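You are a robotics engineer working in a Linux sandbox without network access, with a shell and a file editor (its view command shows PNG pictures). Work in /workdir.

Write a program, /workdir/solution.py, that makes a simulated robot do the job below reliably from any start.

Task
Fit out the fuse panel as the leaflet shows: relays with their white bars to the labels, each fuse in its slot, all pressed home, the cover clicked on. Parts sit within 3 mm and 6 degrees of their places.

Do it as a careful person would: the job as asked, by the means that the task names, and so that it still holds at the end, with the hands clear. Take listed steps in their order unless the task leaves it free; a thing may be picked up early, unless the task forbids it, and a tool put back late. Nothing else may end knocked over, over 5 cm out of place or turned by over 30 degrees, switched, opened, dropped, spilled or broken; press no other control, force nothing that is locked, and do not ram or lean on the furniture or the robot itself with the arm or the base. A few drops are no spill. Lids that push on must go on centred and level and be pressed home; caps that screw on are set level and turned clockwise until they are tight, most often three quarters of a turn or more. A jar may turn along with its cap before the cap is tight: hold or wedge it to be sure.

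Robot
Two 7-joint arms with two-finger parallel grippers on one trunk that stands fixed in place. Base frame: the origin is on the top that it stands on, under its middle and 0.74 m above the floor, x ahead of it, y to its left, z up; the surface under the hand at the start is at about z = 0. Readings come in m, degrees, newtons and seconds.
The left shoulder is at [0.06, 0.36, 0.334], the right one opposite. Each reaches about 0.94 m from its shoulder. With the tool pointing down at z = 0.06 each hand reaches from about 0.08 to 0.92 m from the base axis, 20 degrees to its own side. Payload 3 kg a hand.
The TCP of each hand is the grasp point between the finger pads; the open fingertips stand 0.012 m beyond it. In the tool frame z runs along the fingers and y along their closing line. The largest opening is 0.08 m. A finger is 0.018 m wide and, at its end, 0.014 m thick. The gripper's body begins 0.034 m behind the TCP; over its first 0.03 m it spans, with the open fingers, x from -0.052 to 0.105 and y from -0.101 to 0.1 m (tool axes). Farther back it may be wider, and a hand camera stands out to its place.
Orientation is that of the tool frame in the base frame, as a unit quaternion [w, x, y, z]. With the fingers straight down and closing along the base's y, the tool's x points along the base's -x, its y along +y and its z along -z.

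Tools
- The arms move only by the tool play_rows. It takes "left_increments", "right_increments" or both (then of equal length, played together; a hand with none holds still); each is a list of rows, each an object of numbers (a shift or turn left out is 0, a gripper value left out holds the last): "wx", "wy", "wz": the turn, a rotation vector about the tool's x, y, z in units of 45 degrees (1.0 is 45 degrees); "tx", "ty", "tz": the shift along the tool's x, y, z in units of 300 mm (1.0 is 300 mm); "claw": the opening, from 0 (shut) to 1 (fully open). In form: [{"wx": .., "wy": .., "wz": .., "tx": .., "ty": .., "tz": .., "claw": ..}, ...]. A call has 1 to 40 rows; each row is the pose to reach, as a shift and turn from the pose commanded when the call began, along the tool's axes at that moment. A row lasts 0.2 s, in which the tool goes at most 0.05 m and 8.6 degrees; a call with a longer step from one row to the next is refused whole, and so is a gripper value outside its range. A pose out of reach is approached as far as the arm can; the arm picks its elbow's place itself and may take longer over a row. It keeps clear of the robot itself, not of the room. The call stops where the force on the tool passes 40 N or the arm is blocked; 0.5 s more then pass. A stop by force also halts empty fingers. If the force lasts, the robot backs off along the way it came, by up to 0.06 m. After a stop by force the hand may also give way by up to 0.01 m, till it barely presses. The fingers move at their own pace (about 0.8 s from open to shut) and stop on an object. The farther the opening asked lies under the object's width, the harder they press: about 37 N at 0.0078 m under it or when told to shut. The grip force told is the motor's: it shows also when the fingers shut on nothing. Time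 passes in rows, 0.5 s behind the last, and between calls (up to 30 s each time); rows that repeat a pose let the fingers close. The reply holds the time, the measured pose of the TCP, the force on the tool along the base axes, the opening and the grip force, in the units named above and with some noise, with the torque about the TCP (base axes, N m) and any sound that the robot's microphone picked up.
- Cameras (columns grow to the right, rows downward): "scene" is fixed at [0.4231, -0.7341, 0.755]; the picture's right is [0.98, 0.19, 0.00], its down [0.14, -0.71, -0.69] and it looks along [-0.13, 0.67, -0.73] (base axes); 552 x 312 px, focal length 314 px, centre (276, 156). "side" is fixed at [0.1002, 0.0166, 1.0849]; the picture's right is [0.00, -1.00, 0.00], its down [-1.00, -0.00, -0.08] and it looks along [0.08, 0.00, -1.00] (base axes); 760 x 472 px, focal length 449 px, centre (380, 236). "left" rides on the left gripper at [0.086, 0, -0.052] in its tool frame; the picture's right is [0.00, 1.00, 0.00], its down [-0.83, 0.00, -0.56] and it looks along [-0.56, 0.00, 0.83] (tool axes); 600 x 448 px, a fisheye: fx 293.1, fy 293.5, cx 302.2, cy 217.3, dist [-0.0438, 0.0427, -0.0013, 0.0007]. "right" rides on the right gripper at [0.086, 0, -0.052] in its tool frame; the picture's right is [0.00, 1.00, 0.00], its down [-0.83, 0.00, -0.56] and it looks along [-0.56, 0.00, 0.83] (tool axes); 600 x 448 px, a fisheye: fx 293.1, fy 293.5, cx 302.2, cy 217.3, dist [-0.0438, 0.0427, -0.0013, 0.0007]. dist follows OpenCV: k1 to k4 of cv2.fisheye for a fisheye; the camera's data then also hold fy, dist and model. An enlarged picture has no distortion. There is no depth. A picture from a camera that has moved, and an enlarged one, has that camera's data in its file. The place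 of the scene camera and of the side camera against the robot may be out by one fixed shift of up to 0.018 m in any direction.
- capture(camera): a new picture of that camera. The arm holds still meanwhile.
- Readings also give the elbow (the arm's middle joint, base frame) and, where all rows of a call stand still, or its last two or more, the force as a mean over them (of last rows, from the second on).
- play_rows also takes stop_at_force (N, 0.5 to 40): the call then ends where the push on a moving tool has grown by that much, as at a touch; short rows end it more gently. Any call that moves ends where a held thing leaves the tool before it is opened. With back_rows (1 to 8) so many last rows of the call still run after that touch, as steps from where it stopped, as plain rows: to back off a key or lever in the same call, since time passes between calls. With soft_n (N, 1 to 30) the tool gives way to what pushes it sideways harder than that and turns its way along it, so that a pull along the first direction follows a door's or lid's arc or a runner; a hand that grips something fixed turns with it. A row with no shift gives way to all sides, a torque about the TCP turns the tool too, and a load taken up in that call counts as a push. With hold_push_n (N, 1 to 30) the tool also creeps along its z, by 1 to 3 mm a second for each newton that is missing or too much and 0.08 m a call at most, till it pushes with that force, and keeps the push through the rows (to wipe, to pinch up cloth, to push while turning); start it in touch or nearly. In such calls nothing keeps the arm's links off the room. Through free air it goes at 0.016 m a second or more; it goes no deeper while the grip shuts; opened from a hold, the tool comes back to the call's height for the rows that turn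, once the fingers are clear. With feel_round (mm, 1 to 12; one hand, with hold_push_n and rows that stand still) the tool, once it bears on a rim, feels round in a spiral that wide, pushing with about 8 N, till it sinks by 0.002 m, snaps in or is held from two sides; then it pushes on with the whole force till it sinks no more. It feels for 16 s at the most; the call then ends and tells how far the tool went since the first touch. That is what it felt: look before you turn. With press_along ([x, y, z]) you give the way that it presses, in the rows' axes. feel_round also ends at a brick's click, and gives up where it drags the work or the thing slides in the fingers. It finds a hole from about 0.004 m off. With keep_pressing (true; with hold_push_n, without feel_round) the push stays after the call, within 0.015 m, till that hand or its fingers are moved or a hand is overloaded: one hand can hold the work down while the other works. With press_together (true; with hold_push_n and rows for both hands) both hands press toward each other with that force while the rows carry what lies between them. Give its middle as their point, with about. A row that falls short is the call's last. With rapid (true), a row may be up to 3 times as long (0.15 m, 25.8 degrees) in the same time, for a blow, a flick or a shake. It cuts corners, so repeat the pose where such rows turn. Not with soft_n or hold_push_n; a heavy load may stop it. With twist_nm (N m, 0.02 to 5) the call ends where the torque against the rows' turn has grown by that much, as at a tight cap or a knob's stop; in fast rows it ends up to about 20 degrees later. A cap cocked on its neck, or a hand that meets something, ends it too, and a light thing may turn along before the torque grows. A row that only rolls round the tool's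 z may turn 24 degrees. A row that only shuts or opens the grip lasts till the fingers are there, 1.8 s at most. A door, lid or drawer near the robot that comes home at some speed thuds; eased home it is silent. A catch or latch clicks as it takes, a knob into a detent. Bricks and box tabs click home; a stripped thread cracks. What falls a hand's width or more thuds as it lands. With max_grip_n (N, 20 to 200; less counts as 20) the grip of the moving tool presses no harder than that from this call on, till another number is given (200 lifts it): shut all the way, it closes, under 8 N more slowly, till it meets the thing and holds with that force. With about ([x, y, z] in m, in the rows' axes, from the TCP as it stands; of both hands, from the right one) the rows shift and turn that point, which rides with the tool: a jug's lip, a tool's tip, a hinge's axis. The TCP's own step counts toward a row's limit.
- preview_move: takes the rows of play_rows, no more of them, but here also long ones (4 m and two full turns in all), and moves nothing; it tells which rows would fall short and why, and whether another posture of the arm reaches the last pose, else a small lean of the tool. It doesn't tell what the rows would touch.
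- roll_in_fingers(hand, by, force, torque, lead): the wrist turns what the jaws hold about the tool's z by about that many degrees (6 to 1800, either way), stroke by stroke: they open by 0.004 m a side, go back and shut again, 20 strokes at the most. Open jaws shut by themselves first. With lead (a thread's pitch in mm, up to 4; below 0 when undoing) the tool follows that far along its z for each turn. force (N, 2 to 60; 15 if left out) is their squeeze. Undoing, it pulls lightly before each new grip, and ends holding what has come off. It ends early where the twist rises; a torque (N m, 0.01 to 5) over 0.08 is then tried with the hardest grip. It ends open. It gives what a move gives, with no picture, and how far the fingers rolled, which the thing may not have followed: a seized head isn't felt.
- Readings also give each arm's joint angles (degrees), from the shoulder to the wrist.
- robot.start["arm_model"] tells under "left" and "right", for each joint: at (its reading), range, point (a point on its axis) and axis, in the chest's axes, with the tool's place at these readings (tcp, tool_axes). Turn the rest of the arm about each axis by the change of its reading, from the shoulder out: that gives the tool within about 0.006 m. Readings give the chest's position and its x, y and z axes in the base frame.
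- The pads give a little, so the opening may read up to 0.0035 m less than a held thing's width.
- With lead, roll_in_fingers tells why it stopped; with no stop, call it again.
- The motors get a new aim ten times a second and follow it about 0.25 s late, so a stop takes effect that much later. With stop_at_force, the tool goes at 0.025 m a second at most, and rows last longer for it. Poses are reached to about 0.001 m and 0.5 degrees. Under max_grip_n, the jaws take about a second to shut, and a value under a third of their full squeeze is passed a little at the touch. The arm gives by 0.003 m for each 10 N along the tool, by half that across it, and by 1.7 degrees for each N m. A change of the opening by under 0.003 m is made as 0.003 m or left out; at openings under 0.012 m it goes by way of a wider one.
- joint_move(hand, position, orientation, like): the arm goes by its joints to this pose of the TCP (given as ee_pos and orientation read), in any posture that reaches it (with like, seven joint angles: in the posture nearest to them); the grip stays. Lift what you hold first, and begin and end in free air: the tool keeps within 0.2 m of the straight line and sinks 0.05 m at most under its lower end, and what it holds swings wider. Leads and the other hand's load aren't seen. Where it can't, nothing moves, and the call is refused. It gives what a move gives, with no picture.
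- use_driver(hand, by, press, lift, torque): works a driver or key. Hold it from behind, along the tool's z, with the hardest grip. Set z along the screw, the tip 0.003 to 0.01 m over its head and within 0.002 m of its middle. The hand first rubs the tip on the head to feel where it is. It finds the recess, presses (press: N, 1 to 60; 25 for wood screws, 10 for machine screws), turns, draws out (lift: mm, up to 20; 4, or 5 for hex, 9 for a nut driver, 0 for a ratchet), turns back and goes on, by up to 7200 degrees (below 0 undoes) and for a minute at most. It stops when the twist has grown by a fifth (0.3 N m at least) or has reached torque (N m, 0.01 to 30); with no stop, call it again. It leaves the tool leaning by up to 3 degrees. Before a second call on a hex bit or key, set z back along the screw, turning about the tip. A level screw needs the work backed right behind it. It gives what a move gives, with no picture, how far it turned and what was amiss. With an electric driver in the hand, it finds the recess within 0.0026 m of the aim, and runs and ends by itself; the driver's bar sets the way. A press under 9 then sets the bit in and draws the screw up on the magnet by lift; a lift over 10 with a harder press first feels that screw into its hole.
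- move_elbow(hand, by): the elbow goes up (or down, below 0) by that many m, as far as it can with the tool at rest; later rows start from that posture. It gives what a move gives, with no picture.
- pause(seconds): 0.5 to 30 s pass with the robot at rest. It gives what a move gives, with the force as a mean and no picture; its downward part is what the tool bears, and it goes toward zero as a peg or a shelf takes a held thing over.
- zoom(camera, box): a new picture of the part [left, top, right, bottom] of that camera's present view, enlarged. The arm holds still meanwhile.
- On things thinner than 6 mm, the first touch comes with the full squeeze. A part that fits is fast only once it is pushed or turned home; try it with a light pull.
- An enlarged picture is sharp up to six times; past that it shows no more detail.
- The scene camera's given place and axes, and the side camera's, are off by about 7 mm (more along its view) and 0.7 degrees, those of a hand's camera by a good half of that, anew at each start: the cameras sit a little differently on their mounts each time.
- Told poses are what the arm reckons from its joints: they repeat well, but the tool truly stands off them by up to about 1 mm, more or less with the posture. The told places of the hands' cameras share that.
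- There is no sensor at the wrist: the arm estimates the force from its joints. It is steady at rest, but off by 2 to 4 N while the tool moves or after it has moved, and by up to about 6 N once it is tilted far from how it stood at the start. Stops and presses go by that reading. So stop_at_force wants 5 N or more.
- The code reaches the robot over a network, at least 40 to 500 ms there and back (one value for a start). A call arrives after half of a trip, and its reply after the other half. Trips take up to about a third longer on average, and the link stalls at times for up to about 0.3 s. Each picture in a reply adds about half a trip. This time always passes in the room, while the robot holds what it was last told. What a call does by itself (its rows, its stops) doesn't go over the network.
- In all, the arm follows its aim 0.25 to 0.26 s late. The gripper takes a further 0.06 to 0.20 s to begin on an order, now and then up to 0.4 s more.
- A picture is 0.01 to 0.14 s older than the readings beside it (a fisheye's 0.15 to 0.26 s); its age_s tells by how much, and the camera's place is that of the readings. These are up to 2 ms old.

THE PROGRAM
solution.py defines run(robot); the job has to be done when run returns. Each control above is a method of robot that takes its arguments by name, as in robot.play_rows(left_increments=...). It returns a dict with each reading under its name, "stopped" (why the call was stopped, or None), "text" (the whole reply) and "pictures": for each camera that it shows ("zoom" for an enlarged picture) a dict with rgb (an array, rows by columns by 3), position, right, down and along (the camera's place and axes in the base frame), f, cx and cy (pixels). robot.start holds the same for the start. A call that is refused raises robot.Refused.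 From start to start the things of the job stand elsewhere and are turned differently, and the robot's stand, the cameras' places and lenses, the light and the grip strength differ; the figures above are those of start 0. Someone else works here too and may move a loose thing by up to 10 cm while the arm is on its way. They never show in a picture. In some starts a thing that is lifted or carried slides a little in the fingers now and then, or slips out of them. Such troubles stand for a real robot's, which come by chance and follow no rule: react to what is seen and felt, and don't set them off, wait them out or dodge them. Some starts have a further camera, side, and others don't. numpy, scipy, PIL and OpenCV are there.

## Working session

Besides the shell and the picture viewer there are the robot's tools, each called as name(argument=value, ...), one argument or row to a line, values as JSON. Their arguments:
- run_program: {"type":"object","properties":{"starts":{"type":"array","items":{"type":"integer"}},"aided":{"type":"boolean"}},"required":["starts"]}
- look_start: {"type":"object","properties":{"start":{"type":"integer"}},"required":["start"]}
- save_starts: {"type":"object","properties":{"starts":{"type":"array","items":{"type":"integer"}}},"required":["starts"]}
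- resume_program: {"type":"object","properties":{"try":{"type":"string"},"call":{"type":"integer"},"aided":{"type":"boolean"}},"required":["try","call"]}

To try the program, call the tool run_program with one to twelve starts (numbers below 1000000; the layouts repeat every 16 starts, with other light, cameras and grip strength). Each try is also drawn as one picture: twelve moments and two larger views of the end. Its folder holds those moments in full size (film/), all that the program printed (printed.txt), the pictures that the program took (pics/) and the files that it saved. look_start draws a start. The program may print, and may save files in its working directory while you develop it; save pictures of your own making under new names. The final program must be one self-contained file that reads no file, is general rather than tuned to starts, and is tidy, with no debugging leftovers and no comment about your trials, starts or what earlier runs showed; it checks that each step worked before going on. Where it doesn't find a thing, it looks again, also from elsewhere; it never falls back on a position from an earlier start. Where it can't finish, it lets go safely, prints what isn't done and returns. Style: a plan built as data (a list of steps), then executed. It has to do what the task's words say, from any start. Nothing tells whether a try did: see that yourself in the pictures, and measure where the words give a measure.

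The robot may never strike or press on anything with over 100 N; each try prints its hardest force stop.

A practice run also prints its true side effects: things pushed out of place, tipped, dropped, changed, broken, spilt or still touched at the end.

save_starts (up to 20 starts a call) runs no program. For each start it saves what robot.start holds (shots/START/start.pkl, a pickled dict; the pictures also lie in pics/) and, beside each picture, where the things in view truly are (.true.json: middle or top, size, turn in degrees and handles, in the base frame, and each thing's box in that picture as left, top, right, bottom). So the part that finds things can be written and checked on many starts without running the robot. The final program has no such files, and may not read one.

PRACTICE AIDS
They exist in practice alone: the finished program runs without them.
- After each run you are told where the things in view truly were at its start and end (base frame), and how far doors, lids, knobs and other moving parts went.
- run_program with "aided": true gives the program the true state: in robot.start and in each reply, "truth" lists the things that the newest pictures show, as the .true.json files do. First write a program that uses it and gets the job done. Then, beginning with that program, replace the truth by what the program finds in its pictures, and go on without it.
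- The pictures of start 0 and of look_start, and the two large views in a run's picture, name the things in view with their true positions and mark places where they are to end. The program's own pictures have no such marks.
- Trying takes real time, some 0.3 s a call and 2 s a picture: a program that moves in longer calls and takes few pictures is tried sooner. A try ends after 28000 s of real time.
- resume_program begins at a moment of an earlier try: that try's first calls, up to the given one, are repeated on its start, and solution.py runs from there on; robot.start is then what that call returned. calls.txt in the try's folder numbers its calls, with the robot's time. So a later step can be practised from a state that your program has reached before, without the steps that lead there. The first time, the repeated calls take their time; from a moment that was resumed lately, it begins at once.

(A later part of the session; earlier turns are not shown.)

```bash
cd /workdir && cat src/37_chart* src/40_rig*
```

```text
# ---------------------------------------------------------------- charts of the table

CELL = 2 * MM
CHART = np.dstack(np.meshgrid(np.arange(-0.02, 0.70, CELL), np.arange(-0.80, 0.80, CELL), indexing="ij"))


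def tones(rgb):
    """Lightness, warmth and greenness, as logarithms."""
    r, g, b = np.moveaxis(np.log(np.asarray(rgb, np.float32) + 6), -1, 0)
    return np.stack([(r + g + b) / 3, r - b, g - (r + b) / 2], -1)


def chart_of(view, z):
    """The picture laid on the level z: its tones against the table's, and how well each cell is seen."""
    points = np.dstack([CHART, np.full(CHART.shape[:2], z)])
    pixels = view.pixels(points)
    rgb = sample(cv2.GaussianBlur(view.rgb.astype(np.float32), (0, 0), 0.7), pixels)
    steepness = (view.eye[2] - z) / norm(points - view.eye)
    seen = view.shows(pixels) & (steepness > 0.55)
    seen[seen] = ~hidden(grown(view.hand_boxes, 3 * MM), view.eye, points[seen])
    chart = tones(rgb)
    return chart - np.median(chart[seen & (steepness > 0.7)], 0), seen * steepness ** 8


def mosaic(views, z):
    charts, weights = zip(*(chart_of(view, z) for view in views))
    weights = np.array(weights)[..., None] ** 3
    return ((np.array(charts) * weights).sum(0) / (weights.sum(0) + 1e-12)).astype(np.float32)


def ramp(values, low, high):
    return np.clip((values - low) / (high - low), 0, 1).astype(np.float32)


def rectangles(marked, length, width, z, count=1):
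    """The poses at which a rectangle covers the most marked cells and has the fewest round it."""
    marked = cv2.resize(marked, None, fx=0.5, fy=0.5, interpolation=cv2.INTER_AREA)
    steps = np.arange(-36, 37) * 2 * CELL
    around = np.stack(np.meshgrid(steps, steps, [0], indexing="ij"), -1)[:, :, 0]
    yaws, scores = np.arange(-90, 90, 3), []
    for yaw in yaws:
        out = (np.abs(around @ turn("z", yaw)[:3, :2]) - [length / 2, width / 2]).max(-1)
        inside = ramp(out, CELL, -CELL)
        band = ramp(out, 16 * MM, 14 * MM) - inside
        scores.append(cv2.filter2D(marked, -1, inside / inside.sum() - band / band.sum()))
    best, which, found = np.max(scores, 0), np.argmax(scores, 0), []
    places = CHART[::2, ::2] + CELL / 2
    for _ in range(count):
        cell = np.unravel_index(best.argmax(), best.shape)
        if best[cell] > 0.4:
            found.append(shift(*places[cell], z) @ turn("z", yaws[which[cell]]))
        best[norm(places - places[cell]) < 0.9 * width] = 0
    return found


def grey_rectangles(views):
    """Where the panel and its cover may be."""
    _, warmth, green = np.moveaxis(mosaic(views, 0.033), -1, 0)
    found = rectangles(ramp(warmth, -0.1, -0.22) * ramp(green, 0.2, 0.1), 0.204, 0.12, 0, count=7)
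    return [T for T in found if T[0, 3] < 0.57 and distance_to(ARM_FEET + ROBOT_POST, raised(T, 0.01)[:3, 3]) > 0.03]


def wooden_rectangles(views):
    light, warmth, _ = np.moveaxis(mosaic(views, HOLDER_TOP), -1, 0)
    return rectangles(ramp(light + 2 * warmth, 0.2, 0.42) * (warmth > -0.1), 0.186, 0.176, HOLDER_TOP)


def tray_boxes(views):
    trays = rectangles(ramp(mosaic(views, 0.02)[..., 2], 0.1, 0.2), 0.125, 0.125, 0)
    return [b for tray in trays for b in placed(tray, TRAY_BOXES)]


def leaflet_boxes(views):
    """A leaning box for each sheet of paper that stands at the far side of the table."""
    light, warmth, _ = np.moveaxis(mosaic(views, 0), -1, 0)
    paper = ndimage.binary_opening((warmth < -0.12) & (light > 0.3) & (CHART[..., 0] > 0.42), np.ones((3, 3)))
    labels, count = ndimage.label(paper)
    boxes = []
    for sheet in (labels == k + 1 for k in range(count)):
        if sheet.any(0).sum() * CELL < 0.12:
            continue
        foot = CHART[sheet.argmax(0), np.arange(sheet.shape[1])][sheet.any(0)]
        slopes = np.tan(np.radians(np.arange(-25, 25, 0.25)))
        offsets = foot[:, 0] - np.outer(slopes, foot[:, 1])
        nearest = np.percentile(offsets, 15, axis=1)
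        astray = np.abs(offsets - nearest[:, None] - MM)
        k = (astray < 2.5 * MM).sum(1).argmax()
        T = shift(nearest[k]) @ turn("z", -np.degrees(np.arctan(slopes[k])))
        along = foot[astray[k] < 7 * MM, 1] / MM / np.cos(np.arctan(slopes[k]))
        spare = 12 + np.clip(LEAFLET_WIDTH - np.ptp(along), 0, 100)
        boxes.append(box((0, 120), (along.min() - spare, along.max() + spare), (-10, 305), T @ turn("y", LEAFLET_LEAN)))
    return boxes


def oddness(views, known, top=None):
    """How unlike the bare table, or the bare top of a box, each cell looks, where no known box hides it."""
    level = 0 if top is None else corners(top)[:, 2].max()
    points = np.dstack([CHART, np.full(CHART.shape[:2], level + 8 * MM)])
    total, weight = 0, 1e-4
    for view in views:
        chart, seen = chart_of(view, level + 8 * MM)
        seen[seen > 0] *= ~hidden(grown(known, 3 * MM), view.eye, points[seen > 0])
        if top is not None:
            seen *= distance_to([top], points - [0, 0, 12 * MM]) < -3 * MM
            chart = (chart - np.median(chart[seen > 0], 0)) * (seen > 0)[..., None] if seen.any() else chart
        shade = ndimage.zoom(ndimage.median_filter(chart[::8, ::8, 0], 9), 8, order=1)
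        odd = np.maximum.reduce([ramp(np.abs(chart[..., 1]), 0.12, 0.3), ramp(np.abs(chart[..., 2]), 0.05, 0.12),
                                 ramp(chart[..., 0] - shade, 0.35, 0.6)])
        total, weight = total + odd * seen ** 2, weight + seen ** 2
    return (total / weight).astype(np.float32)


def large_blobs(odd):
    return ndimage.label(ndimage.binary_opening(odd > 0.5, np.ones((23, 23))))[0]


def clutter_boxes(odd):
    """Boxes round what is too large to be a part."""
    return [box(*(np.array([CHART[cells][0, 0], CHART[cells][-1, -1]]).T / MM), (0, 130))
            for cells in ndimage.find_objects(large_blobs(odd))]


def odd_spots(odd):
    """Spots of about a part's size, as (how much they stand out, place)."""
    merit = cv2.GaussianBlur(odd, (0, 0), 4) * (large_blobs(odd) == 0) - cv2.GaussianBlur(odd, (0, 0), 16)
    peaks = (merit == ndimage.maximum_filter(merit, 13)) & (merit > 0.2)
    return list(zip(merit[peaks], CHART[peaks]))


# ---------------------------------------------------------------- moving and looking

PARKED = np.radians([30, -63, -56, 117, -50, 103, -49])
ROOM_WANTED = np.array([0.025, 0.02, 0.04])
CRAMPED = 0.035


class Rig:
    """The robot with what it was last told and read, and ways for its arms round the obstacles."""

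    def __init__(self, robot, obstacles):
        self.robot, self.obstacles = robot, obstacles
        self.read = dict(robot.start)
        chest = np.array(self.read["chest position"])
        self.arm = {h: Arm(robot.start["arm_model"][h], chest) for h in HANDS}
        self.lens = {h: robot.start["pictures"][h] for h in HANDS}
        self.aim = {h: self.pose(h) for h in HANDS}
        self.camera_fix = {h: np.eye(4) for h in HANDS}
        self.load = {h: np.zeros((0, 4)) for h in HANDS}
        self.unreached = {h: [] for h in HANDS}
        self.snaps = 0
        self.random = np.random.default_rng(1)

    def call(self, name, **arguments):
        try:
            reply = getattr(self.robot, name)(**arguments)
        except self.robot.Refused as refusal:
            raise Refusal(f"{name} was refused: {refusal}") from None
        self.read.update(reply)
        self.snaps += any(sound in reply["text"] for sound in ("snap", "click"))
        return reply

    def pose(self, hand):
        T = shift(*self.read[hand + "_ee_pos"])
        T[:3, :3] = Rotation.from_quat(np.roll(self.read[hand + "_orientation"], -1)).as_matrix()
        return T

    def joints(self, hand):
        return np.radians(self.read[hand + "_joint angles"])

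    def opening(self, hand):
        return self.read[hand + "_opening"]

    def force(self, hand):
        return np.array(self.read[hand + "_ft_force"])

    # ---- straight moves

    def rows(self, hand, goal, step, opening=None, hold=0):
        way = untwist(inv(self.aim[hand]) @ goal)
        count = int(max(1, np.ceil(norm(way[:3]) / step), np.ceil(np.degrees(norm(way[3:])) / 7)))
        count = min(count, 40 - hold)
        units = way / ([0.3] * 3 + [np.pi / 4] * 3)
        claw = {} if opening is None else {"claw": float(opening / FULL_OPENING)}
        return [{**dict(zip(("tx", "ty", "tz", "wx", "wy", "wz"), (units * min(1, k / count)).tolist())), **claw}
                for k in range(1, count + hold + 1)]

    def slide(self, hand, goal, step=0.03, opening=None, hold=0, **options):
        """Move the tool along a straight line."""
        start = self.aim[hand]
        reply = self.call("play_rows", **{hand + "_increments": self.rows(hand, goal, step, opening, hold)},
                          **options)
        self.aim[hand] = goal.copy()
        if reply["stopped"] and "on the row's line" in reply["text"]:
            way = untwist(inv(start) @ goal)
            done = untwist(inv(start) @ self.pose(hand))[:3] @ way[:3] / max(way[:3] @ way[:3], 1e-12)
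            self.aim[hand] = start @ twist(way * np.clip(done, 0, 1))
        elif reply["stopped"] or "short" in reply["text"]:
            self.aim[hand] = self.pose(hand)
        return reply

    def preview(self, hand, goal):
        return self.call("preview_move", **{hand + "_increments": self.rows(hand, goal, 1)[-1:]})["text"]

    def grip(self, hand, opening):
        self.slide(hand, self.aim[hand], opening=opening)
        return self.opening(hand)

    # ---- postures

    def balls(self, hand, q):
        """Balls round the arm, the hand and its load, for each posture."""
        links, T = self.arm[hand].balls(q)
        reach = self.opening(hand) / 2 + 0.012
        tips = [(0, side * reach, z, 0.017) for side in (-1, 1) for z in (0.002, -0.022)]
        own = np.vstack([PALM_BALLS, tips, self.load[hand]])
        radii = np.broadcast_to(own[:, 3:], (len(q), len(own), 1))
        return np.concatenate([links, np.concatenate([apply(T, own[:, :3]), radii], 2)], 1)

    def room_from_body(self, hand, balls):
        """How far the arm keeps from the robot's body and from itself, less what the robot wants to spare."""
        arm = balls[:, ELBOW:balls.shape[1] - len(self.load[hand])]
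        shoulder = self.balls(OTHER[hand], PARKED[None])[:, :UPPER_ARM]
        palm = balls[:, PALM:PALM + len(PALM_BALLS)]
        return np.min([box_gap(ARM_FEET + ROBOT_POST, arm), ball_gap(arm, shoulder),
                       foot_gap(palm[..., :3], palm[..., 3]),
                       ball_gap(balls[:, :UPPER_ARM + 1], arm[:, WRIST - ELBOW:]) - 0.025], 0)

    def rooms(self, hand, q):
        """For each posture, the room from the table and the things, from the body and from the other arm."""
        balls = self.balls(hand, q)
        moving = balls[:, ELBOW:]
        things = np.minimum(box_gap(self.obstacles(), moving), (moving[..., 2] - moving[..., 3]).min(1))
        other = self.balls(OTHER[hand], self.joints(OTHER[hand])[None])[:, SHOULDER:]
        return np.c_[things, self.room_from_body(hand, balls), ball_gap(moving, other)]

    def postures(self, hand, poses):
        """Postures for the first pose from which the tool can go on through the others.

        Gives (cost, postures along the poses), the cheapest first.
        """
        arm, now = self.arm[hand], self.joints(hand)
        q, good = arm.solve(poses[-1], np.vstack([now, arm.seeds]))
        path = [q[good]]
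        for pose in poses[-2::-1]:
            if not len(path[0]):
                return []
            q, good = arm.solve(pose, path[0], 25)
            good &= np.abs(q - path[0]).max(1) < 1.2
            path = [p[good] for p in [q] + path]
        if not len(path[0]):
            return []
        cost, things, body = 0.15 * np.abs(path[0] - now).max(1), np.inf, np.inf
        for q in path:
            balls = self.balls(hand, q)
            things = np.minimum(things, box_gap(self.obstacles(), balls[:, ELBOW:PALM]))
            body = np.minimum(body, self.room_from_body(hand, balls))
            low = np.maximum(0, 0.5 - balls[:, ELBOW, 2]) * 4 + np.maximum(0, 0.2 - balls[:, WRIST, 2]) * 10
            cost = cost + (arm.strain(q) + low) / len(path)
        cost += np.maximum(0, 1 - things / 0.04) ** 2 + 2 * np.maximum(0, 1 - body / CRAMPED) ** 2
        return [(cost[k], np.array([q[k] for q in path])) for k in np.argsort(cost)
                if things[k] > 0.003 and body[k] > -0.002]

    def effort(self, hand, poses):
        """The cost of the best posture for these poses; infinite where the hand can't get to the first."""
        options = self.postures(hand, poses)
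        if not options or self.rooms(hand, options[0][1][:1])[0, 0] < 0.005:
            return np.inf
        return options[0][0] + 3 * sum(any(alike(pose, T, 0.015, 10) for pose in poses) for T in self.unreached[hand])

    # ---- moves by the joints

    def route(self, hand, goal):
        """Postures that lead to the goal posture: a tree grows from either end until they meet."""
        arm, ends = self.arm[hand], np.array([self.joints(hand), goal])
        rooms, places = self.rooms(hand, ends), arm.chain(ends)[2][:, :3, 3]

        def free(a, b):
            share = np.linspace(0, 1, int(np.abs(b - a).max() / 0.07) + 4)
            q = a + np.outer(share, b - a)
            tcp = arm.chain(q)[2][:, :3, 3]
            if (norm(tcp - tcp[0] - np.outer(share, tcp[-1] - tcp[0])).max() > 0.15
                    or tcp[:, 2].min() < min(tcp[0, 2], tcp[-1, 2]) - 0.035):
                return False
            near_the_ends = (rooms + 0.1 * norm(tcp[:, None] - places)[..., None]).min(1)
            return (self.rooms(hand, q) >= np.minimum(ROOM_WANTED, near_the_ends) - 0.003).all()

        def shortened(path):
            if len(path) < 2:
                return []
            k = next(k for k in range(len(path) - 1, 0, -1) if k == 1 or free(path[0], path[k]))
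            return [path[k]] + shortened(path[k:])

        if free(*ends):
            return [goal]
        trees = [[ends[0]]], [[ends[1]]]
        for k in range(900):
            target = self.random.normal(ends[0] + self.random.uniform() * (ends[1] - ends[0]), 0.15 + k / 900)
            branch = min(trees[k % 2], key=lambda path: norm(path[-1] - target))
            way = np.clip(target, arm.low + 0.12, arm.high - 0.12) - branch[-1]
            q = branch[-1] + way * min(1, self.random.uniform(0.2, 1.6) / norm(way))
            if free(branch[-1], q):
                trees[k % 2].append(branch + [q])
                other = min(trees[1 - k % 2], key=lambda path: norm(path[-1] - q))
                if free(q, other[-1]):
                    path = branch + [q] + other[::-1]
                    return shortened(path[::-1] if k % 2 else path)
        return None

    def joint_move(self, hand, q, T=None, halvings=3):
        """Go to a posture, in halves if the whole move is refused; gives the reason of a stop."""
        T = self.arm[hand].chain(q[None])[2][0] if T is None else T
        quaternion = np.roll(Rotation.from_matrix(T[:3, :3]).as_quat(), 1)
        try:
            stopped = self.call("joint_move", hand=hand, position=T[:3, 3].tolist(),
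                                orientation=quaternion.tolist(), like=np.degrees(q).tolist())["stopped"]
        except Refusal:
            if not halvings or halvings == 3 and "no clear posture" in self.preview(hand, T):
                raise
            return (self.joint_move(hand, (self.joints(hand) + q) / 2, None, halvings - 1)
                    or self.joint_move(hand, q, T, halvings - 1))
        self.aim[hand] = self.pose(hand) if stopped else T.copy()
        return stopped

    def go(self, hand, goal, T=None):
        """Go round the obstacles to a posture; tells whether it got there. From a knock it draws back."""
        way = self.route(hand, goal)
        for k, q in enumerate(way or []):
            before = self.joints(hand)
            try:
                stopped = self.joint_move(hand, q, T if k == len(way) - 1 else None)
            except Refusal:
                return False
            if stopped and "left the tool" in stopped:
                raise Trouble(f"the {hand} hand lost its load")
            if stopped:
                self.unreached[hand].append(self.arm[hand].chain(goal[None])[2][0])
                self.joint_move(hand, before)
                return False
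        return way is not None

    def park(self, hand):
        """Take the arm out to its side; tells whether it is there."""
        place = self.arm[hand].chain(PARKED[None])[2][0, :3, 3]
        return norm(self.pose(hand)[:3, 3] - place) < 0.03 or any(self.go(hand, PARKED) for _ in range(3))

    def travel(self, hand, poses, make_room=True):
        """Go to the first of the poses, in a posture from which the tool can slide on to the last."""
        paths = []
        for _, path in self.postures(hand, poses):
            if all(np.abs(path[0] - other[0]).max() > 0.35 for other in paths):
                paths.append(path)
        for attempt, path in enumerate(paths[:1] + paths[:4]):
            rooms = self.rooms(hand, np.vstack([np.linspace(self.joints(hand), path[0], 8)[2:], path]))
            if make_room and (attempt or rooms[:, 2].min() < 0.07):
                self.park(OTHER[hand])
            cramped = len(poses) > 1 and (rooms[6:, 1].min() < CRAMPED or self.arm[hand].strain(path).max() > 0.3)
            if self.go(hand, path[0], poses[0]):
                outlook = self.preview(hand, poses[-1]) if cramped else ""
                if "short" not in outlook:
                    return
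                if "no clear posture" in outlook and (attempt or "other arm" not in outlook):
                    break
        self.unreached[hand].append(poses[-1])
        raise Trouble(f"no way for the {hand} arm")

    # ---- the hands' cameras

    def hand_boxes(self):
        return [b for h in HANDS for b in placed(self.pose(h), hand_boxes(self.opening(h)))]

    def camera(self, hand):
        return View(self.lens[hand], self.pose(hand) @ CAMERA_MOUNT @ self.camera_fix[hand])

    def look(self, hand, target=None, radius=None):
        """A picture from the hand's camera: all of it, or enlarged round a ball."""
        if target is None:
            data = self.call("capture", camera=hand)["pictures"][hand]
        else:
            whole = self.camera(hand)
            reach = whole.data["f"] * radius / norm(target - whole.eye)
            size = np.array(whole.rgb.shape[1::-1])
            middle = np.clip(whole.pixels(target), 10, size - 10)
            edges = np.r_[np.maximum(middle - reach, 0), np.minimum(middle + reach, size)]
            data = self.call("zoom", camera=hand, box=np.round(edges).astype(int).tolist())["pictures"]["zoom"]
        told = shift(*data["position"])
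        told[:3, :3] = Rotation.from_matrix(np.array([data["right"], data["down"], data["along"]]).T).as_matrix()
        view = View(data, told @ self.camera_fix[hand])
        view.hand, view.told, view.tool, view.hand_boxes = hand, told, self.pose(hand), self.hand_boxes()
        return view


def looking_at(target, yaw, tilt, distance):
    """The tool's pose that has the target in the middle of the picture."""
    camera = tool_down((0, 0, 0), yaw, tilt) @ CAMERA_MOUNT
    return tool_down(target - camera[:3, 2] * distance - camera[:3, 3], yaw, tilt)
```

```bash
cd /workdir && cat src/45_grasp* src/50_scene* | head -c 29900
```

```text
# ---------------------------------------------------------------- ways to take a part

Grasp = namedtuple("Grasp", "cost tool opening width")
PASSING_OFFSET = 10.25 * MM
FLOOR_GAP = 1.5 * MM
LAYING_TILTS = range(-45, 46, 3)


def clearance(tools, opening, boxes, floor):
    """How far the hand keeps from the boxes at each of the tool's poses; the fingers may come near the floor."""
    places = tools[:, :3, 3]
    higher = [b for b in near(boxes, places, 0.09) if corners(b)[:, 2].max() > floor + FLOOR_GAP]
    fingers = distance_to(higher, apply(tools, finger_points(opening))).min(1)
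    tips = np.reshape([corners(b) for b in higher], (-1, 3))
    tips = tips[norm(tips - places.mean(0)) < 0.09 + norm(np.ptp(places, axis=0))]
    poking = distance_to(hand_boxes(opening)[1:], apply(inv(tools), tips)).min(1, initial=np.inf)
    middles = apply(tools, PALM_BALLS[:, :3])
    palm = (np.minimum(distance_to(near(boxes, places, 0.25), middles), middles[..., 2]) - PALM_BALLS[:, 3]).min(1)
    return np.min([fingers, poking, palm - 2 * MM, foot_gap(middles, PALM_BALLS[:, 3])], 0)


def tip_drop(tilt):
    """How far the fingers reach below the TCP."""
    return FINGERTIP * np.cos(np.radians(tilt)) + PAD_HALF * np.sin(np.radians(abs(tilt)))


def laying_tilts(kind, held):
    """Tilts of the tool as (how upright the held part is then, tilt), the flattest first."""
    return sorted((round(kind.uprightness(tool_down((0, 0, 0), 0, tilt) @ held)), tilt) for tilt in LAYING_TILTS)


def grasps(part, boxes, to_pass):
    """Grasps across a resting part, never from head to legs, that keep clear of the boxes; the best first.

    To be passed on, a part is taken across its width near the legs, with the camera on their side.
    """
    T, kind = part.pose, part.kind
    if to_pass and kind.uprightness(T) > 10:
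        return []
    points = apply(T, kind.corners)
    floor, top = points[:, 2].min(), apply(T, corners(kind.body))[:, 2].max()
    heights = {max(floor + FLOOR_GAP, top - depth * MM) for depth in ((17,) if to_pass else (17, 9, 5.5))}
    tilts = (0, 12, -12, 25, -25, 38, -38) if not to_pass else (-20,) if part.pinched else (0, -10)
    found = []
    for (closing, along), side in itertools.product(itertools.permutations({0, 1, 2} - {np.abs(T[2, :3]).argmax()}),
                                                    (1, -1)):
        if closing == 2 or to_pass and (along != 2 or side > 0):
            continue
        offsets = [PASSING_OFFSET] if to_pass else np.array([0, -6, 6, -11, 11] if along == 2 else [0, -3, 3]) * MM
        yaw = heading(side * T[:3, along])
        awkward = {tilt: abs(tilt) / 40 + laying_tilts(kind, inv(tool_down((0, 0, 0), yaw, tilt)) @ T)[0][0] / 12
                   for tilt in tilts}
        ways = list(itertools.product(tilts, offsets, heights))
        effort = np.array([awkward[tilt] + (not to_pass) * abs(offset) / 0.02 + (height - min(heights)) / 0.03
                           + (top - height < 6 * MM) * 0.5 for tilt, offset, height in ways])
        for skew in (0,) if to_pass else (0, 15, -15, 30, -30):
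            frame = shift(*T[:2, 3]) @ turn("z", yaw + skew)
            across = apply(inv(frame), points)[:, 1]
            width, middle = np.ptp(across), (across.max() + across.min()) / 2
            tools = np.array([frame @ tool_down((offset, middle, height + tip_drop(tilt)), 0, tilt)
                              for tilt, offset, height in ways])
            for gaps in np.array([(5, 5), (3, 3), (1.5, 5), (5, 1.5), (1.5, 1.5)]) * MM:
                moved = tools @ shift(y=(gaps[0] - gaps[1]) / 2)
                room = clearance(moved, width + gaps.sum(), boxes, floor)
                costs = (effort + (skew / 15) ** 2 + 3 * np.exp(-np.maximum(room, 0) / (1.5 * MM))
                         + 2 * np.exp(-gaps / MM).sum())
                found += [Grasp(costs[k], moved[k], width + gaps.sum(), width) for k in np.flatnonzero(room > 0.8 * MM)]
    return sorted(found, key=lambda grasp: grasp.cost)


def pulls(part, boxes):
    """Level shifts of several lengths along which a resting part can be drawn furthest from the boxes."""
    points = apply(part.pose, part.kind.shape.points[::3])
    walls = [b for b in near(boxes, points, 0.2) if corners(b)[:, 2].max() > points[:, 2].min() + 2 * MM]
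    found = []
    for length in (0.025, 0.05, 0.09, 0.14):
        free = []
        for yaw in range(0, 360, 15):
            pull = turn("z", yaw)[:3, 0] * length
            steps = np.linspace(0, 1, int(length / (3 * MM)))[:, None, None]
            gaps = distance_to(walls, points + steps * pull).min(1)
            if gaps.min() > min(gaps[0], 4 * MM) - MM:
                free.append((gaps[-1], pull))
        found += [pull for _, pull in sorted(free, key=lambda pair: -pair[0])[:6:2]]
    return found


def touches(part, boxes):
    """Ways to press on a resting part's top from all sides, clear of the boxes, as (cost, tool, opening).

    The fingers are shut; where that leaves the hand no room, one finger of the open hand reaches in.
    """
    heights = apply(part.pose, corners(part.kind.body))[:, 2]
    offsets = np.array([(0, 0, 0), (6, 0, 0), (-6, 0, 0), (0, 6, 0), (0, -6, 0)]) * MM
    for tilt, yaw in itertools.product(range(-30, 46, 15), range(0, 360, 30)):
        for opening, reaches in ((0, [0]), (FULL_OPENING, [-47 * MM, 47 * MM])):
            ways = list(itertools.product((tilt, tilt - 5, tilt + 5), range(yaw - 10, yaw + 16, 5), reaches))
            tools = np.array([tool_down((*part.pose[:2, 3], heights.max() + tip_drop(a)), b, a) @ shift(y=reach)
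                              for a, b, reach in ways])
            tools = np.vstack([shift(*offset) @ tools for offset in offsets])
            rooms = clearance(tools, opening, boxes, heights.min())
            costs = (np.abs(tools[:, 2, 0]) * 1.5 + np.repeat(norm(offsets), len(ways)) / 0.015 + (opening > 0)
                     + 3 * np.exp(-np.maximum(rooms, 0) / (2 * MM)))
            if rooms[costs.argmin()] > MM:
                yield costs.min(), tools[costs.argmin()], opening
                break


def head_grasp(held, roll=0, depth=13 * MM):
    """The taker's tool in the frame of a part that the giver holds at `held`; unrolled, its camera is on the far side."""
    return tool_down((0, 0, depth), 90 * round(heading(held[2, :2]) / 90) + roll)


# ---------------------------------------------------------------- finding the things

OVERVIEWS = [[(0.36, y) for y in (0.40, 0.13, -0.40, -0.13)],
             [(0.25, 0.27), (0.42, 0.0), (0.42, 0.45), (0.25, -0.27), (0.42, -0.5)],
             [(0.42, 0.27), (0.22, 0.1), (0.42, -0.27), (0.22, -0.1)]]
LEVEL = [5 * MM, 5 * MM, MM, 0.2, 0.2, 3]
OUTLOOKS = [(180, 34), (180, 12), (90, 15), (-90, 15), (0, 20), (135, 25), (-135, 25), (45, 20), (-45, 20),
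            (0, 2), (35, 2), (-35, 2)]


class Scene:
    """What is known of the things on the table, and the looking that keeps it up to date."""

    def __init__(self, robot):
        self.rig = Rig(robot, self.boxes)
        self.panel = self.holder = self.cover = None
        self.surroundings, self.clutter = UNSEEN_ROOM, []
        self.loose, self.seated = [], []
        self.survey_views, self.false_spots, self.lost_at = [], [], None
        self.overviews_taken = 0

    def boxes(self, without=None):
        boxes = ROBOT_POST + ARM_FEET + self.surroundings + self.clutter
        for T, own in ((self.panel, PANEL_BOXES), (self.holder, HOLDER.boxes), (self.cover, COVER_BOXES)):
            boxes = boxes + (placed(T, own) if T is not None and own is not without else [])
        return boxes + [b for part in self.loose + self.seated if part is not without for b in part.boxes()]

    def blockers(self, view, without=None):
        return grown(view.hand_boxes, 1.5 * MM) + grown(self.boxes(without), -0.5 * MM)

    def overviews(self):
        """Whole pictures from above, each time from other places."""
        views = []
        for x, y in OVERVIEWS[self.overviews_taken % len(OVERVIEWS)]:
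            hand = "left" if y >= 0 else "right"
            self.rig.park(OTHER[hand])
            try:
                self.rig.travel(hand, [looking_at(np.array([x, y, 0]), 180, 34, 0.43)])
            except Trouble as trouble:
                print("No overview from here:", trouble)
                continue
            views.append(self.rig.look(hand))
        self.overviews_taken += 1
        if not views:
            raise Trouble("no overview could be taken")
        return views

    def sees(self, hand, target, radius):
        """Whether the hand's camera has a steep and open view of the place."""
        camera = self.rig.camera(hand)
        way = camera.eye - target
        if not 0.15 < norm(way) < 0.55 or way[2] < 0.82 * norm(way):
            return False
        around = target + grid(0.7 * radius, 0.7 * radius)
        other = self.rig.balls(OTHER[hand], self.rig.joints(OTHER[hand])[None])[0]
        blockers = self.rig.hand_boxes() + [(shift(*ball[:3]), np.full(3, ball[3])) for ball in other[UPPER_ARM:PALM]]
        return camera.shows(camera.pixels(around), 12).all() and not hidden(blockers, camera.eye, around).any()

    def outlooks(self, target, radius):
        """Bring a camera to bear on a place, from ever other sides; gives the hand each time."""
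        hands = sorted(HANDS, key=lambda hand: -SIDE[hand] * target[1])
        yield from [hand for hand in hands if self.sees(hand, target, radius)][:1]
        for yaw, tilt in OUTLOOKS:
            pose = looking_at(target, yaw, tilt, 0.36)
            for hand in hands:
                if norm(self.rig.camera(hand).eye - (pose @ CAMERA_MOUNT)[:3, 3]) < 0.08:
                    break
                if self.rig.effort(hand, [pose]) < 1.3:
                    try:
                        self.rig.travel(hand, [pose])
                    except Trouble:
                        continue
                    if self.sees(hand, target, radius / 4):
                        yield hand
                    break

    def close_ups(self, target, radius, most):
        """Enlarged pictures of a place, one after another, from different sides."""
        return (self.rig.look(hand, target, radius) for hand in itertools.islice(self.outlooks(target, radius), most))

    # ---- the large things

    def find_the_panel(self, views):
        guesses = [raised(T, PANEL_TOP) @ turn("z", yaw) for T in grey_rectangles(views) for yaw in (90, -90)]
        light = mosaic(views, PANEL_TOP)[..., 0]

        def label_contrast(T):
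            lines = apply(T, [[(x, y, 0) for y in np.linspace(-0.08, 0.08, 30)] for x in (-0.046, -0.02)])
            values = sample(light, (lines[..., 1::-1] - CHART[0, 0, ::-1]) / CELL)
            return np.median(values[0] - values[1])

        for T in sorted(guesses, key=lambda T: abs(label_contrast(T @ turn("z", 180))) - label_contrast(T))[:3]:
            for view in self.close_ups(T[:3, 3], 0.13, 2):
                share, pose = find_panel(view, PANEL, T, 18 * MM, view.hand_boxes)
                DEBUG("find_panel", view, (share, T[:3, 3]), PANEL, pose, view.hand_boxes)
                if share > 0.8:
                    return pose
        raise Trouble("the panel was not found")

    def calibrate(self, panel):
        """Look at the panel from all round with each hand, and work out how the cameras sit."""
        seen = []
        for hand in HANDS:
            self.rig.park(OTHER[hand])
            for yaws in ((180, 150, -150), (90, 120), (0, 45), (-90, -120)):
                poses = (looking_at(panel[:3, 3], yaw * SIDE[hand], tilt, 0.25) for yaw in yaws for tilt in (5, 30))
                pose = next((pose for pose in poses if self.rig.effort(hand, [pose]) < 1.3), None)
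                if pose is None:
                    continue
                try:
                    self.rig.travel(hand, [pose])
                except Trouble:
                    continue
                view = self.rig.look(hand, panel[:3, 3], 0.115)
                share, found = find_panel(view, PANEL, panel, 20 * MM, view.hand_boxes)
                if share > 0.8:
                    seen.append((hand, view.told, inv(view.camera) @ found))
            if sum(h == hand for h, _, _ in seen) < 2:
                raise Trouble(f"the {hand} camera has too few views of the panel")

        def unpack(v):
            level = shift(v[0], v[1], PANEL_TOP) @ turn("z", np.degrees(v[2]))
            return level, dict(zip(HANDS, v[3:15].reshape(2, 6))), dict(zip(HANDS, v[15:].reshape(2, 3)))

        def misses(v):
            level, fixes, offsets = unpack(v)
            views = [untwist(inv(shift(*offsets[h]) @ level) @ told @ twist(fixes[h]) @ found) for h, told, found in seen]
            return np.r_[np.ravel(views / np.repeat([0.5 * MM, 0.003], 3)),
                         v[3:15] / np.tile(np.repeat([5 * MM, 0.008], 3), 2), v[15:] / (0.7 * MM)]

        guess = np.r_[panel[:2, 3], np.radians(heading(panel[:3, 0])), np.zeros(18)]
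        self.panel, fixes, _ = unpack(least_squares(misses, guess, loss="soft_l1", x_scale=MM).x)
        self.rig.camera_fix = {hand: twist(fixes[hand]) for hand in HANDS}

    def find_the_holder(self, views):
        for T in wooden_rectangles(views):
            for view in self.close_ups(T[:3, 3], 0.14, 3):
                poses = [T @ turn("z", yaw + more) for yaw in range(0, 360, 90) for more in np.arange(-6, 6.1, 1.5)]
                share, pose = match(view, HOLDER, poses, grid(16 * MM, 2 * MM), LEVEL, view.hand_boxes)
                DEBUG("holder", view, (share, untwist(inv(T) @ pose)), HOLDER, pose, view.hand_boxes)
                if share > 0.6:
                    self.holder = levelled(pose, HOLDER_TOP)
                    return
        if self.holder is None:
            raise Trouble("the holder was not found")

    def cover_near(self, view, T):
        """The cover's pose if it is seen near T; it may also rest on something, or lean on it."""
        blockers = grown(view.hand_boxes, MM)
        poses = [spun(T, yaw) for yaw in np.arange(-6, 6.1, 1.5)]
        fits = [match(view, COVER, poses, grid(16 * MM, 2 * MM), LEVEL, blockers)]
        if fits[0][0] < 0.8:
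            poses = [spun(pose, yaw) for pose in [T] + tipped(T, (8, 16, 24)) for yaw in range(-12, 13, 4)]
            fits.append(match_aloft(view, COVER, poses, 0.04, blockers, 5))
            for doubt, angle in ((16 * MM, 4), (6 * MM, 1.5)):
                pose = fits[-1][1]
                fits.append(match_aloft(view, COVER, [pose] + tipped(pose, [angle]), doubt, blockers, 5))
        share, pose = best_of(fits)
        DEBUG("cover", view, ([f[0] for f in fits], pose[:3, 3], untwist(inv(T) @ pose)), COVER, pose, blockers)
        return pose if share > 0.65 else None

    def find_the_cover(self, guesses):
        for T in guesses:
            for view in self.close_ups(T[:3, 3], 0.16, 3):
                self.cover = self.cover_near(view, T)
                if self.cover is not None:
                    return True
        return False

    def search_for_the_cover(self, views):
        guesses = [raised(T, self.level_at(T[:3, 3]) + COVER_TOP) for T in grey_rectangles(views)]
        if not self.find_the_cover(sorted(guesses, key=lambda T: norm(T[:2, 3] - self.panel[:2, 3]) < 0.06)[:4]):
            raise Trouble("the cover was not found")

    def locate_the_cover(self):
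        """Find the cover if its place isn't known: first round where it was left or lost, then all over the table."""
        if self.cover is None:
            level = self.level_at(self.lost_at[:3, 3]) + COVER_TOP
            if not self.find_the_cover([levelled(self.lost_at, min(level, self.lost_at[2, 3]))]):
                self.search_for_the_cover(self.overviews())

    def survey(self):
        """Find the panel, calibrate the cameras on it, and find the other large things."""
        self.survey_views += self.overviews()
        views = self.survey_views
        if self.panel is None:
            self.calibrate(self.find_the_panel(views))
        for view in views:
            view.camera = view.told @ self.rig.camera_fix[view.hand]
        self.find_the_holder(views)
        self.search_for_the_cover(views)
        self.surroundings = (placed(shift(*self.panel[:2, 3]), ROOM_ROUND_PANEL) + leaflet_boxes(views)
                             + tray_boxes(views))
        self.clutter = clutter_boxes(oddness(views, self.boxes()))

    # ---- the parts

    def tops(self):
        """The boxes on which a part may lie, other than the table."""
        things = ((self.holder, HOLDER.boxes), (self.panel, PANEL_BOXES), (self.cover, COVER_BOXES))
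        return [placed(T, boxes)[0] for T, boxes in things if T is not None]

    def level_at(self, place):
        """The height of what a part would lie on at this place."""
        return max([middle[2, 3] + half[2] for middle, half in self.tops()
                    if distance_to([(middle, half)], np.r_[place[:2], middle[2, 3]]) < 0], default=0.0)

    def identify(self, view, place, kinds, reach):
        """The part that lies within reach of this place, if one is seen: on its side, else anyhow, else leaning."""
        level = self.level_at(place)
        blockers = near(self.blockers(view), np.r_[place[:2], level], 0.06) + view.hand_boxes

        def resting(kind, place, rests, reach):
            poses = [kind.resting(place, level, turn("z", yaw) @ rest) for rest in rests for yaw in range(0, 360, 6)]
            return (*match(view, kind.shape, poses, grid(reach, MM), None, blockers), kind)

        def leaning(kind, T):
            T = shift(*(view.eye - T[:3, 3]) / norm(view.eye - T[:3, 3]) * 12 * MM) @ T
            poses = [spun(pose, yaw) for pose in [T] + tipped(T, (15, 30, 45)) for yaw in (-12, 0, 12)]
            _, T = match_aloft(view, kind.shape, poses, 16 * MM, blockers, 6)
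            share, T = match_aloft(view, kind.shape, [T] + tipped(T, (5, 10)), 6 * MM, blockers, 6)
            sunk, to_eye = max(-apply(T, kind.corners)[:, 2].min(), 0), view.eye - T[:3, 3]
            return share - 0.12, shift(*to_eye * sunk / to_eye[2]) @ T, kind

        fits = [resting(kind, place, kind.rests[:1], reach) for kind in kinds]
        if best_of(fits)[0] < 0.78:
            fits += [resting(kind, place, kind.rests[1:], reach) for kind in kinds]
        if 0.28 < best_of(fits)[0] < 0.78:
            _, pose, kind = best_of(fits)
            fits.append(resting(kind, pose[:3, 3], kind.rests, 6 * MM))
        if 0.28 < best_of(fits)[0] < 0.7:
            fits += [leaning(kind, pose) for _, pose, kind in sorted(fits, key=lambda fit: -fit[0])[:3]]
        share, pose, kind = best_of(fits)
        in_sight, in_all = (len(kind.shape.outline(view, pose, boxes)[0]) for boxes in (blockers, ()))
        DEBUG("identify", view, ([(round(f[0], 2), f[2].name[0]) for f in fits], pose[:3, 3].round(3).tolist(), in_sight, in_all, colour_of(view, kind, pose, blockers)), kind, pose, blockers)
        if share < 0.55 or in_sight < 0.45 * in_all:
            return None
        return Part(kind, pose, colour_of(view, kind, pose, blockers))

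    def examine(self, place, kinds):
        """Look closely at a place, from other sides too while it isn't clear, and list the part that lies there."""
        middle = np.r_[place[:2], self.level_at(place) + 8 * MM]
        for k, view in enumerate(self.close_ups(middle, 0.048, 4)):
            part = self.identify(view, place, kinds, 17 * MM)
            if part is None and (k or not hidden(self.boxes(), view.eye, middle + grid(0.02, 0.02)).any()):
                break
            if part is not None and part.colour is not None:
                if all(norm(part.pose[:3, 3] - other.pose[:3, 3]) > 12 * MM for other in self.loose + self.seated):
                    self.loose.append(part)
                    return
                break
        self.false_spots.append(place[:2])

    def stock(self):
        return Counter((part.kind, part.colour) for part in self.loose + self.seated)

    def missing(self):
        return list(WANTED - self.stock())

    def likely_places(self, views):
        """The odd spots in these pictures, the likeliest for a missing part first."""
        spots = [(merit - 0.25 * (top is not None), place) for top in [None] + self.tops()
                 for merit, place in odd_spots(oddness(views, self.boxes(), top))]
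        if self.lost_at is not None:
            spots += [(0.15, place[:2]) for place in self.lost_at[:3, 3] + grid(0.03, 0.03)]

        def doubt(spot):
            merit, place = spot
            if self.lost_at is None:
                astray = max(0, abs(place[1] - self.holder[1, 3] + 0.1) - 0.4)
            else:
                astray = min(norm(place - self.lost_at[:2, 3]), 0.4)
            return 2 * astray + 0.4 * sum(norm(place - other) < 0.02 for other in self.false_spots) - merit

        return [place for _, place in sorted(spots, key=doubt)
                if distance_to(self.surroundings[:len(ROOM_ROUND_PANEL)], np.r_[place, 0.01]) > 0.02]

    def find_parts(self, views, spare):
        """Examine odd spots until all the parts are listed, but at most `spare` more than parts are missing."""
        surplus = self.stock() - WANTED
        self.loose = [part for part in self.loose if (part.kind, part.colour) not in surplus]
        places, count = self.likely_places(views), sum((WANTED - self.stock()).values())
        for place in sorted(places[:count], key=lambda place: place[1]) + places[count:count + spare]:
            kinds = [kind for kind in (FUSE, RELAY) if any(kind is wanted for wanted, _ in self.missing())]
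            if kinds and all(distance_to(part.boxes(), np.r_[place, part.pose[2, 3]]) > 5 * MM for part in self.loose):
                self.examine(place, kinds)

    def find_all_parts(self):
        """Look for the parts that are missing: first round where one was lost, then all over the table."""
        if self.missing() and self.lost_at is not None:
            for hand in itertools.islice(self.outlooks(np.r_[self.lost_at[:2, 3], 0.02], 0.1), 2):
                self.find_parts([self.rig.look(hand)], 1)
                if not self.missing():
                    break
        if self.missing():
            views = self.overviews()
            self.find_the_holder(views)
            self.find_parts(views, 10)
        if self.missing():
            raise Trouble("not found: " + ", ".join(f"a {colour} {kind.name}" for kind, colour in self.missing()))
        self.lost_at = None

    # ---- close looks from where a hand is

    def look_again(self, hand, part):
        """Bring a resting part's pose up to date; tells whether it was seen where it should be."""
        view = self.rig.look(hand, apply(part.pose, [0, 0, -5 * MM]), 0.036)
        blockers = self.blockers(view, part)
        share, pose = match(view, part.kind.shape, [spun(part.pose, yaw) for yaw in range(-9, 10, 3)],
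                            grid(6 * MM, 0.6 * MM), None, blockers)
        DEBUG("hover", view, (share, untwist(inv(part.pose) @ pose)), part.kind, pose, blockers)
        if share < 0.5 or colour_of(view, part.kind, pose, blockers) not in (None, part.colour):
            return False
        part.pose = spun(shift(*(pose - part.pose)[:2, 3]) @ part.pose, heading((pose @ inv(part.pose))[:3, 0]))
        return True

    def in_hand(self, view, shape, held, rolls, step):
        """The share of edges found and a held thing's pose; it may have slid on the pads and turned between them."""
        blockers = grown(view.hand_boxes, 0.5 * MM)

        def fit(held, rolls, pitches, doubt):
            poses = [view.tool @ spun(held, pitch * step, "y") @ roll for pitch in pitches for roll in rolls]
            share, pose = match_aloft(view, shape, poses, doubt, blockers)
            held = inv(view.tool) @ pose
            return share * (distance_to(placed(held, shape.boxes), np.array([0, 0, 4 * MM])) < 9 * MM), held

        fits = [fit(held, rolls[:1], range(-2, 3), 4 * MM)]
        for middle, enough in ((0, 0.8), (-12, 0.75), (12, 0.75), (-24, 0.6), (24, 0.6)):
            if best_of(fits)[0] < enough:
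                _, rough = fit(held, rolls, middle + 1.7 * np.arange(-3, 4), 12 * MM)
                fits.append(fit(rough, rolls, range(-2, 3), 4 * MM))
        DEBUG("in_hand", view, ([f[0] for f in fits], untwist(inv(held) @ best_of(fits)[1])), shape, view.tool @ best_of(fits)[1], blockers)
        return best_of(fits)

    def part_in_hand(self, hand, kind, held):
        """A held part's pose in the tool frame."""
        view = self.rig.look(hand, apply(self.rig.pose(hand) @ held, [0, 0, -6 * MM]), 0.034)
        share, held = self.in_hand(view, kind.shape, held, kind.rolls if abs(held[2, 2]) < 0.7 else kind.rolls[:1], 3)
        if share < 0.55:
            raise Trouble(f"the {kind.name} can't be made out in the {hand} hand")
        return held

    def part_on_offer(self, hand, kind, pose):
        """The pose of the part that the other hand holds out, and by how much it is rolled against `pose`."""
        view = self.rig.look(hand, apply(pose, [0, 0, -3 * MM]), 0.032)
        blockers = grown(view.hand_boxes, MM)
        fits = [(*match_aloft(view, kind.shape, [pose @ roll], 6 * MM, blockers), roll) for roll in kind.rolls]
        share, found, roll = best_of(fits)
        DEBUG("taker", view, ([f[0] for f in fits], untwist(inv(pose @ roll) @ found)), kind, found, blockers)
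        if share < 0.6:
            raise Trouble(f"the {hand} hand can't make out the {kind.name}")
        return found, roll

    def slot_seen(self, hand, slot, carried):
        """A slot's pose as this hand's camera has it, looking past the carried boxes."""
        view = self.rig.look(hand, (self.panel @ slot)[:3, 3], 0.062)
        parts = [part.boxes()[0] for part in self.seated + self.loose]
        blockers = grown(view.hand_boxes + placed(view.tool, carried) + parts, 1.5 * MM)
        share, panel = find_panel(view, PANEL, self.panel, 4 * MM, blockers)
        DEBUG("panel", view, (share, untwist(inv(self.panel @ slot) @ panel @ slot)), PANEL, panel, blockers)
        if share < 0.6:
            raise Trouble("the slot can't be made out")
        return panel @ slot

    def height_in_slot(self, view, kind, slot):
        """How far a part stands above its seat in this slot; None if no such part is seen there."""
        seat = self.panel @ slot @ kind.seat
        blockers = [b for b in self.blockers(view) if norm(b[0][:3, 3] - seat[:3, 3]) > 0.02]
        poses = [raised(seat, height) for height in np.arange(-2, 12) * MM]
        share, pose = match(view, kind.shape, poses, grid(2 * MM, 0.5 * MM), [MM, MM, 3 * MM, 1, 1, 1], blockers)
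        DEBUG("in_slot", view, (share, untwist(inv(seat) @ pose)), kind, pose, blockers)
        return pose[2, 3] - seat[2, 3] if share > 0.6 else None

    def cover_over_panel(self, hand, held):
        """The held cover's pose in the tool frame, and the panel's pose as seen through it."""
        view = self.rig.look(hand)
        share, held = self.in_hand(view, COVER, held, [np.eye(4)], 1.5)
        if share < 0.55:
            raise Trouble("the cover can't be made out in the hand")
        blockers = grown(view.hand_boxes + placed(view.tool @ held, [HANDLE]), MM)
        share, panel = find_panel(view, FULL_PANEL, self.panel, 4 * MM, blockers)
        DEBUG("cover_panel", view, (share, untwist(inv(self.panel) @ panel)), FULL_PANEL, panel, blockers)
        return held, panel if share > 0.45 else self.panel
```

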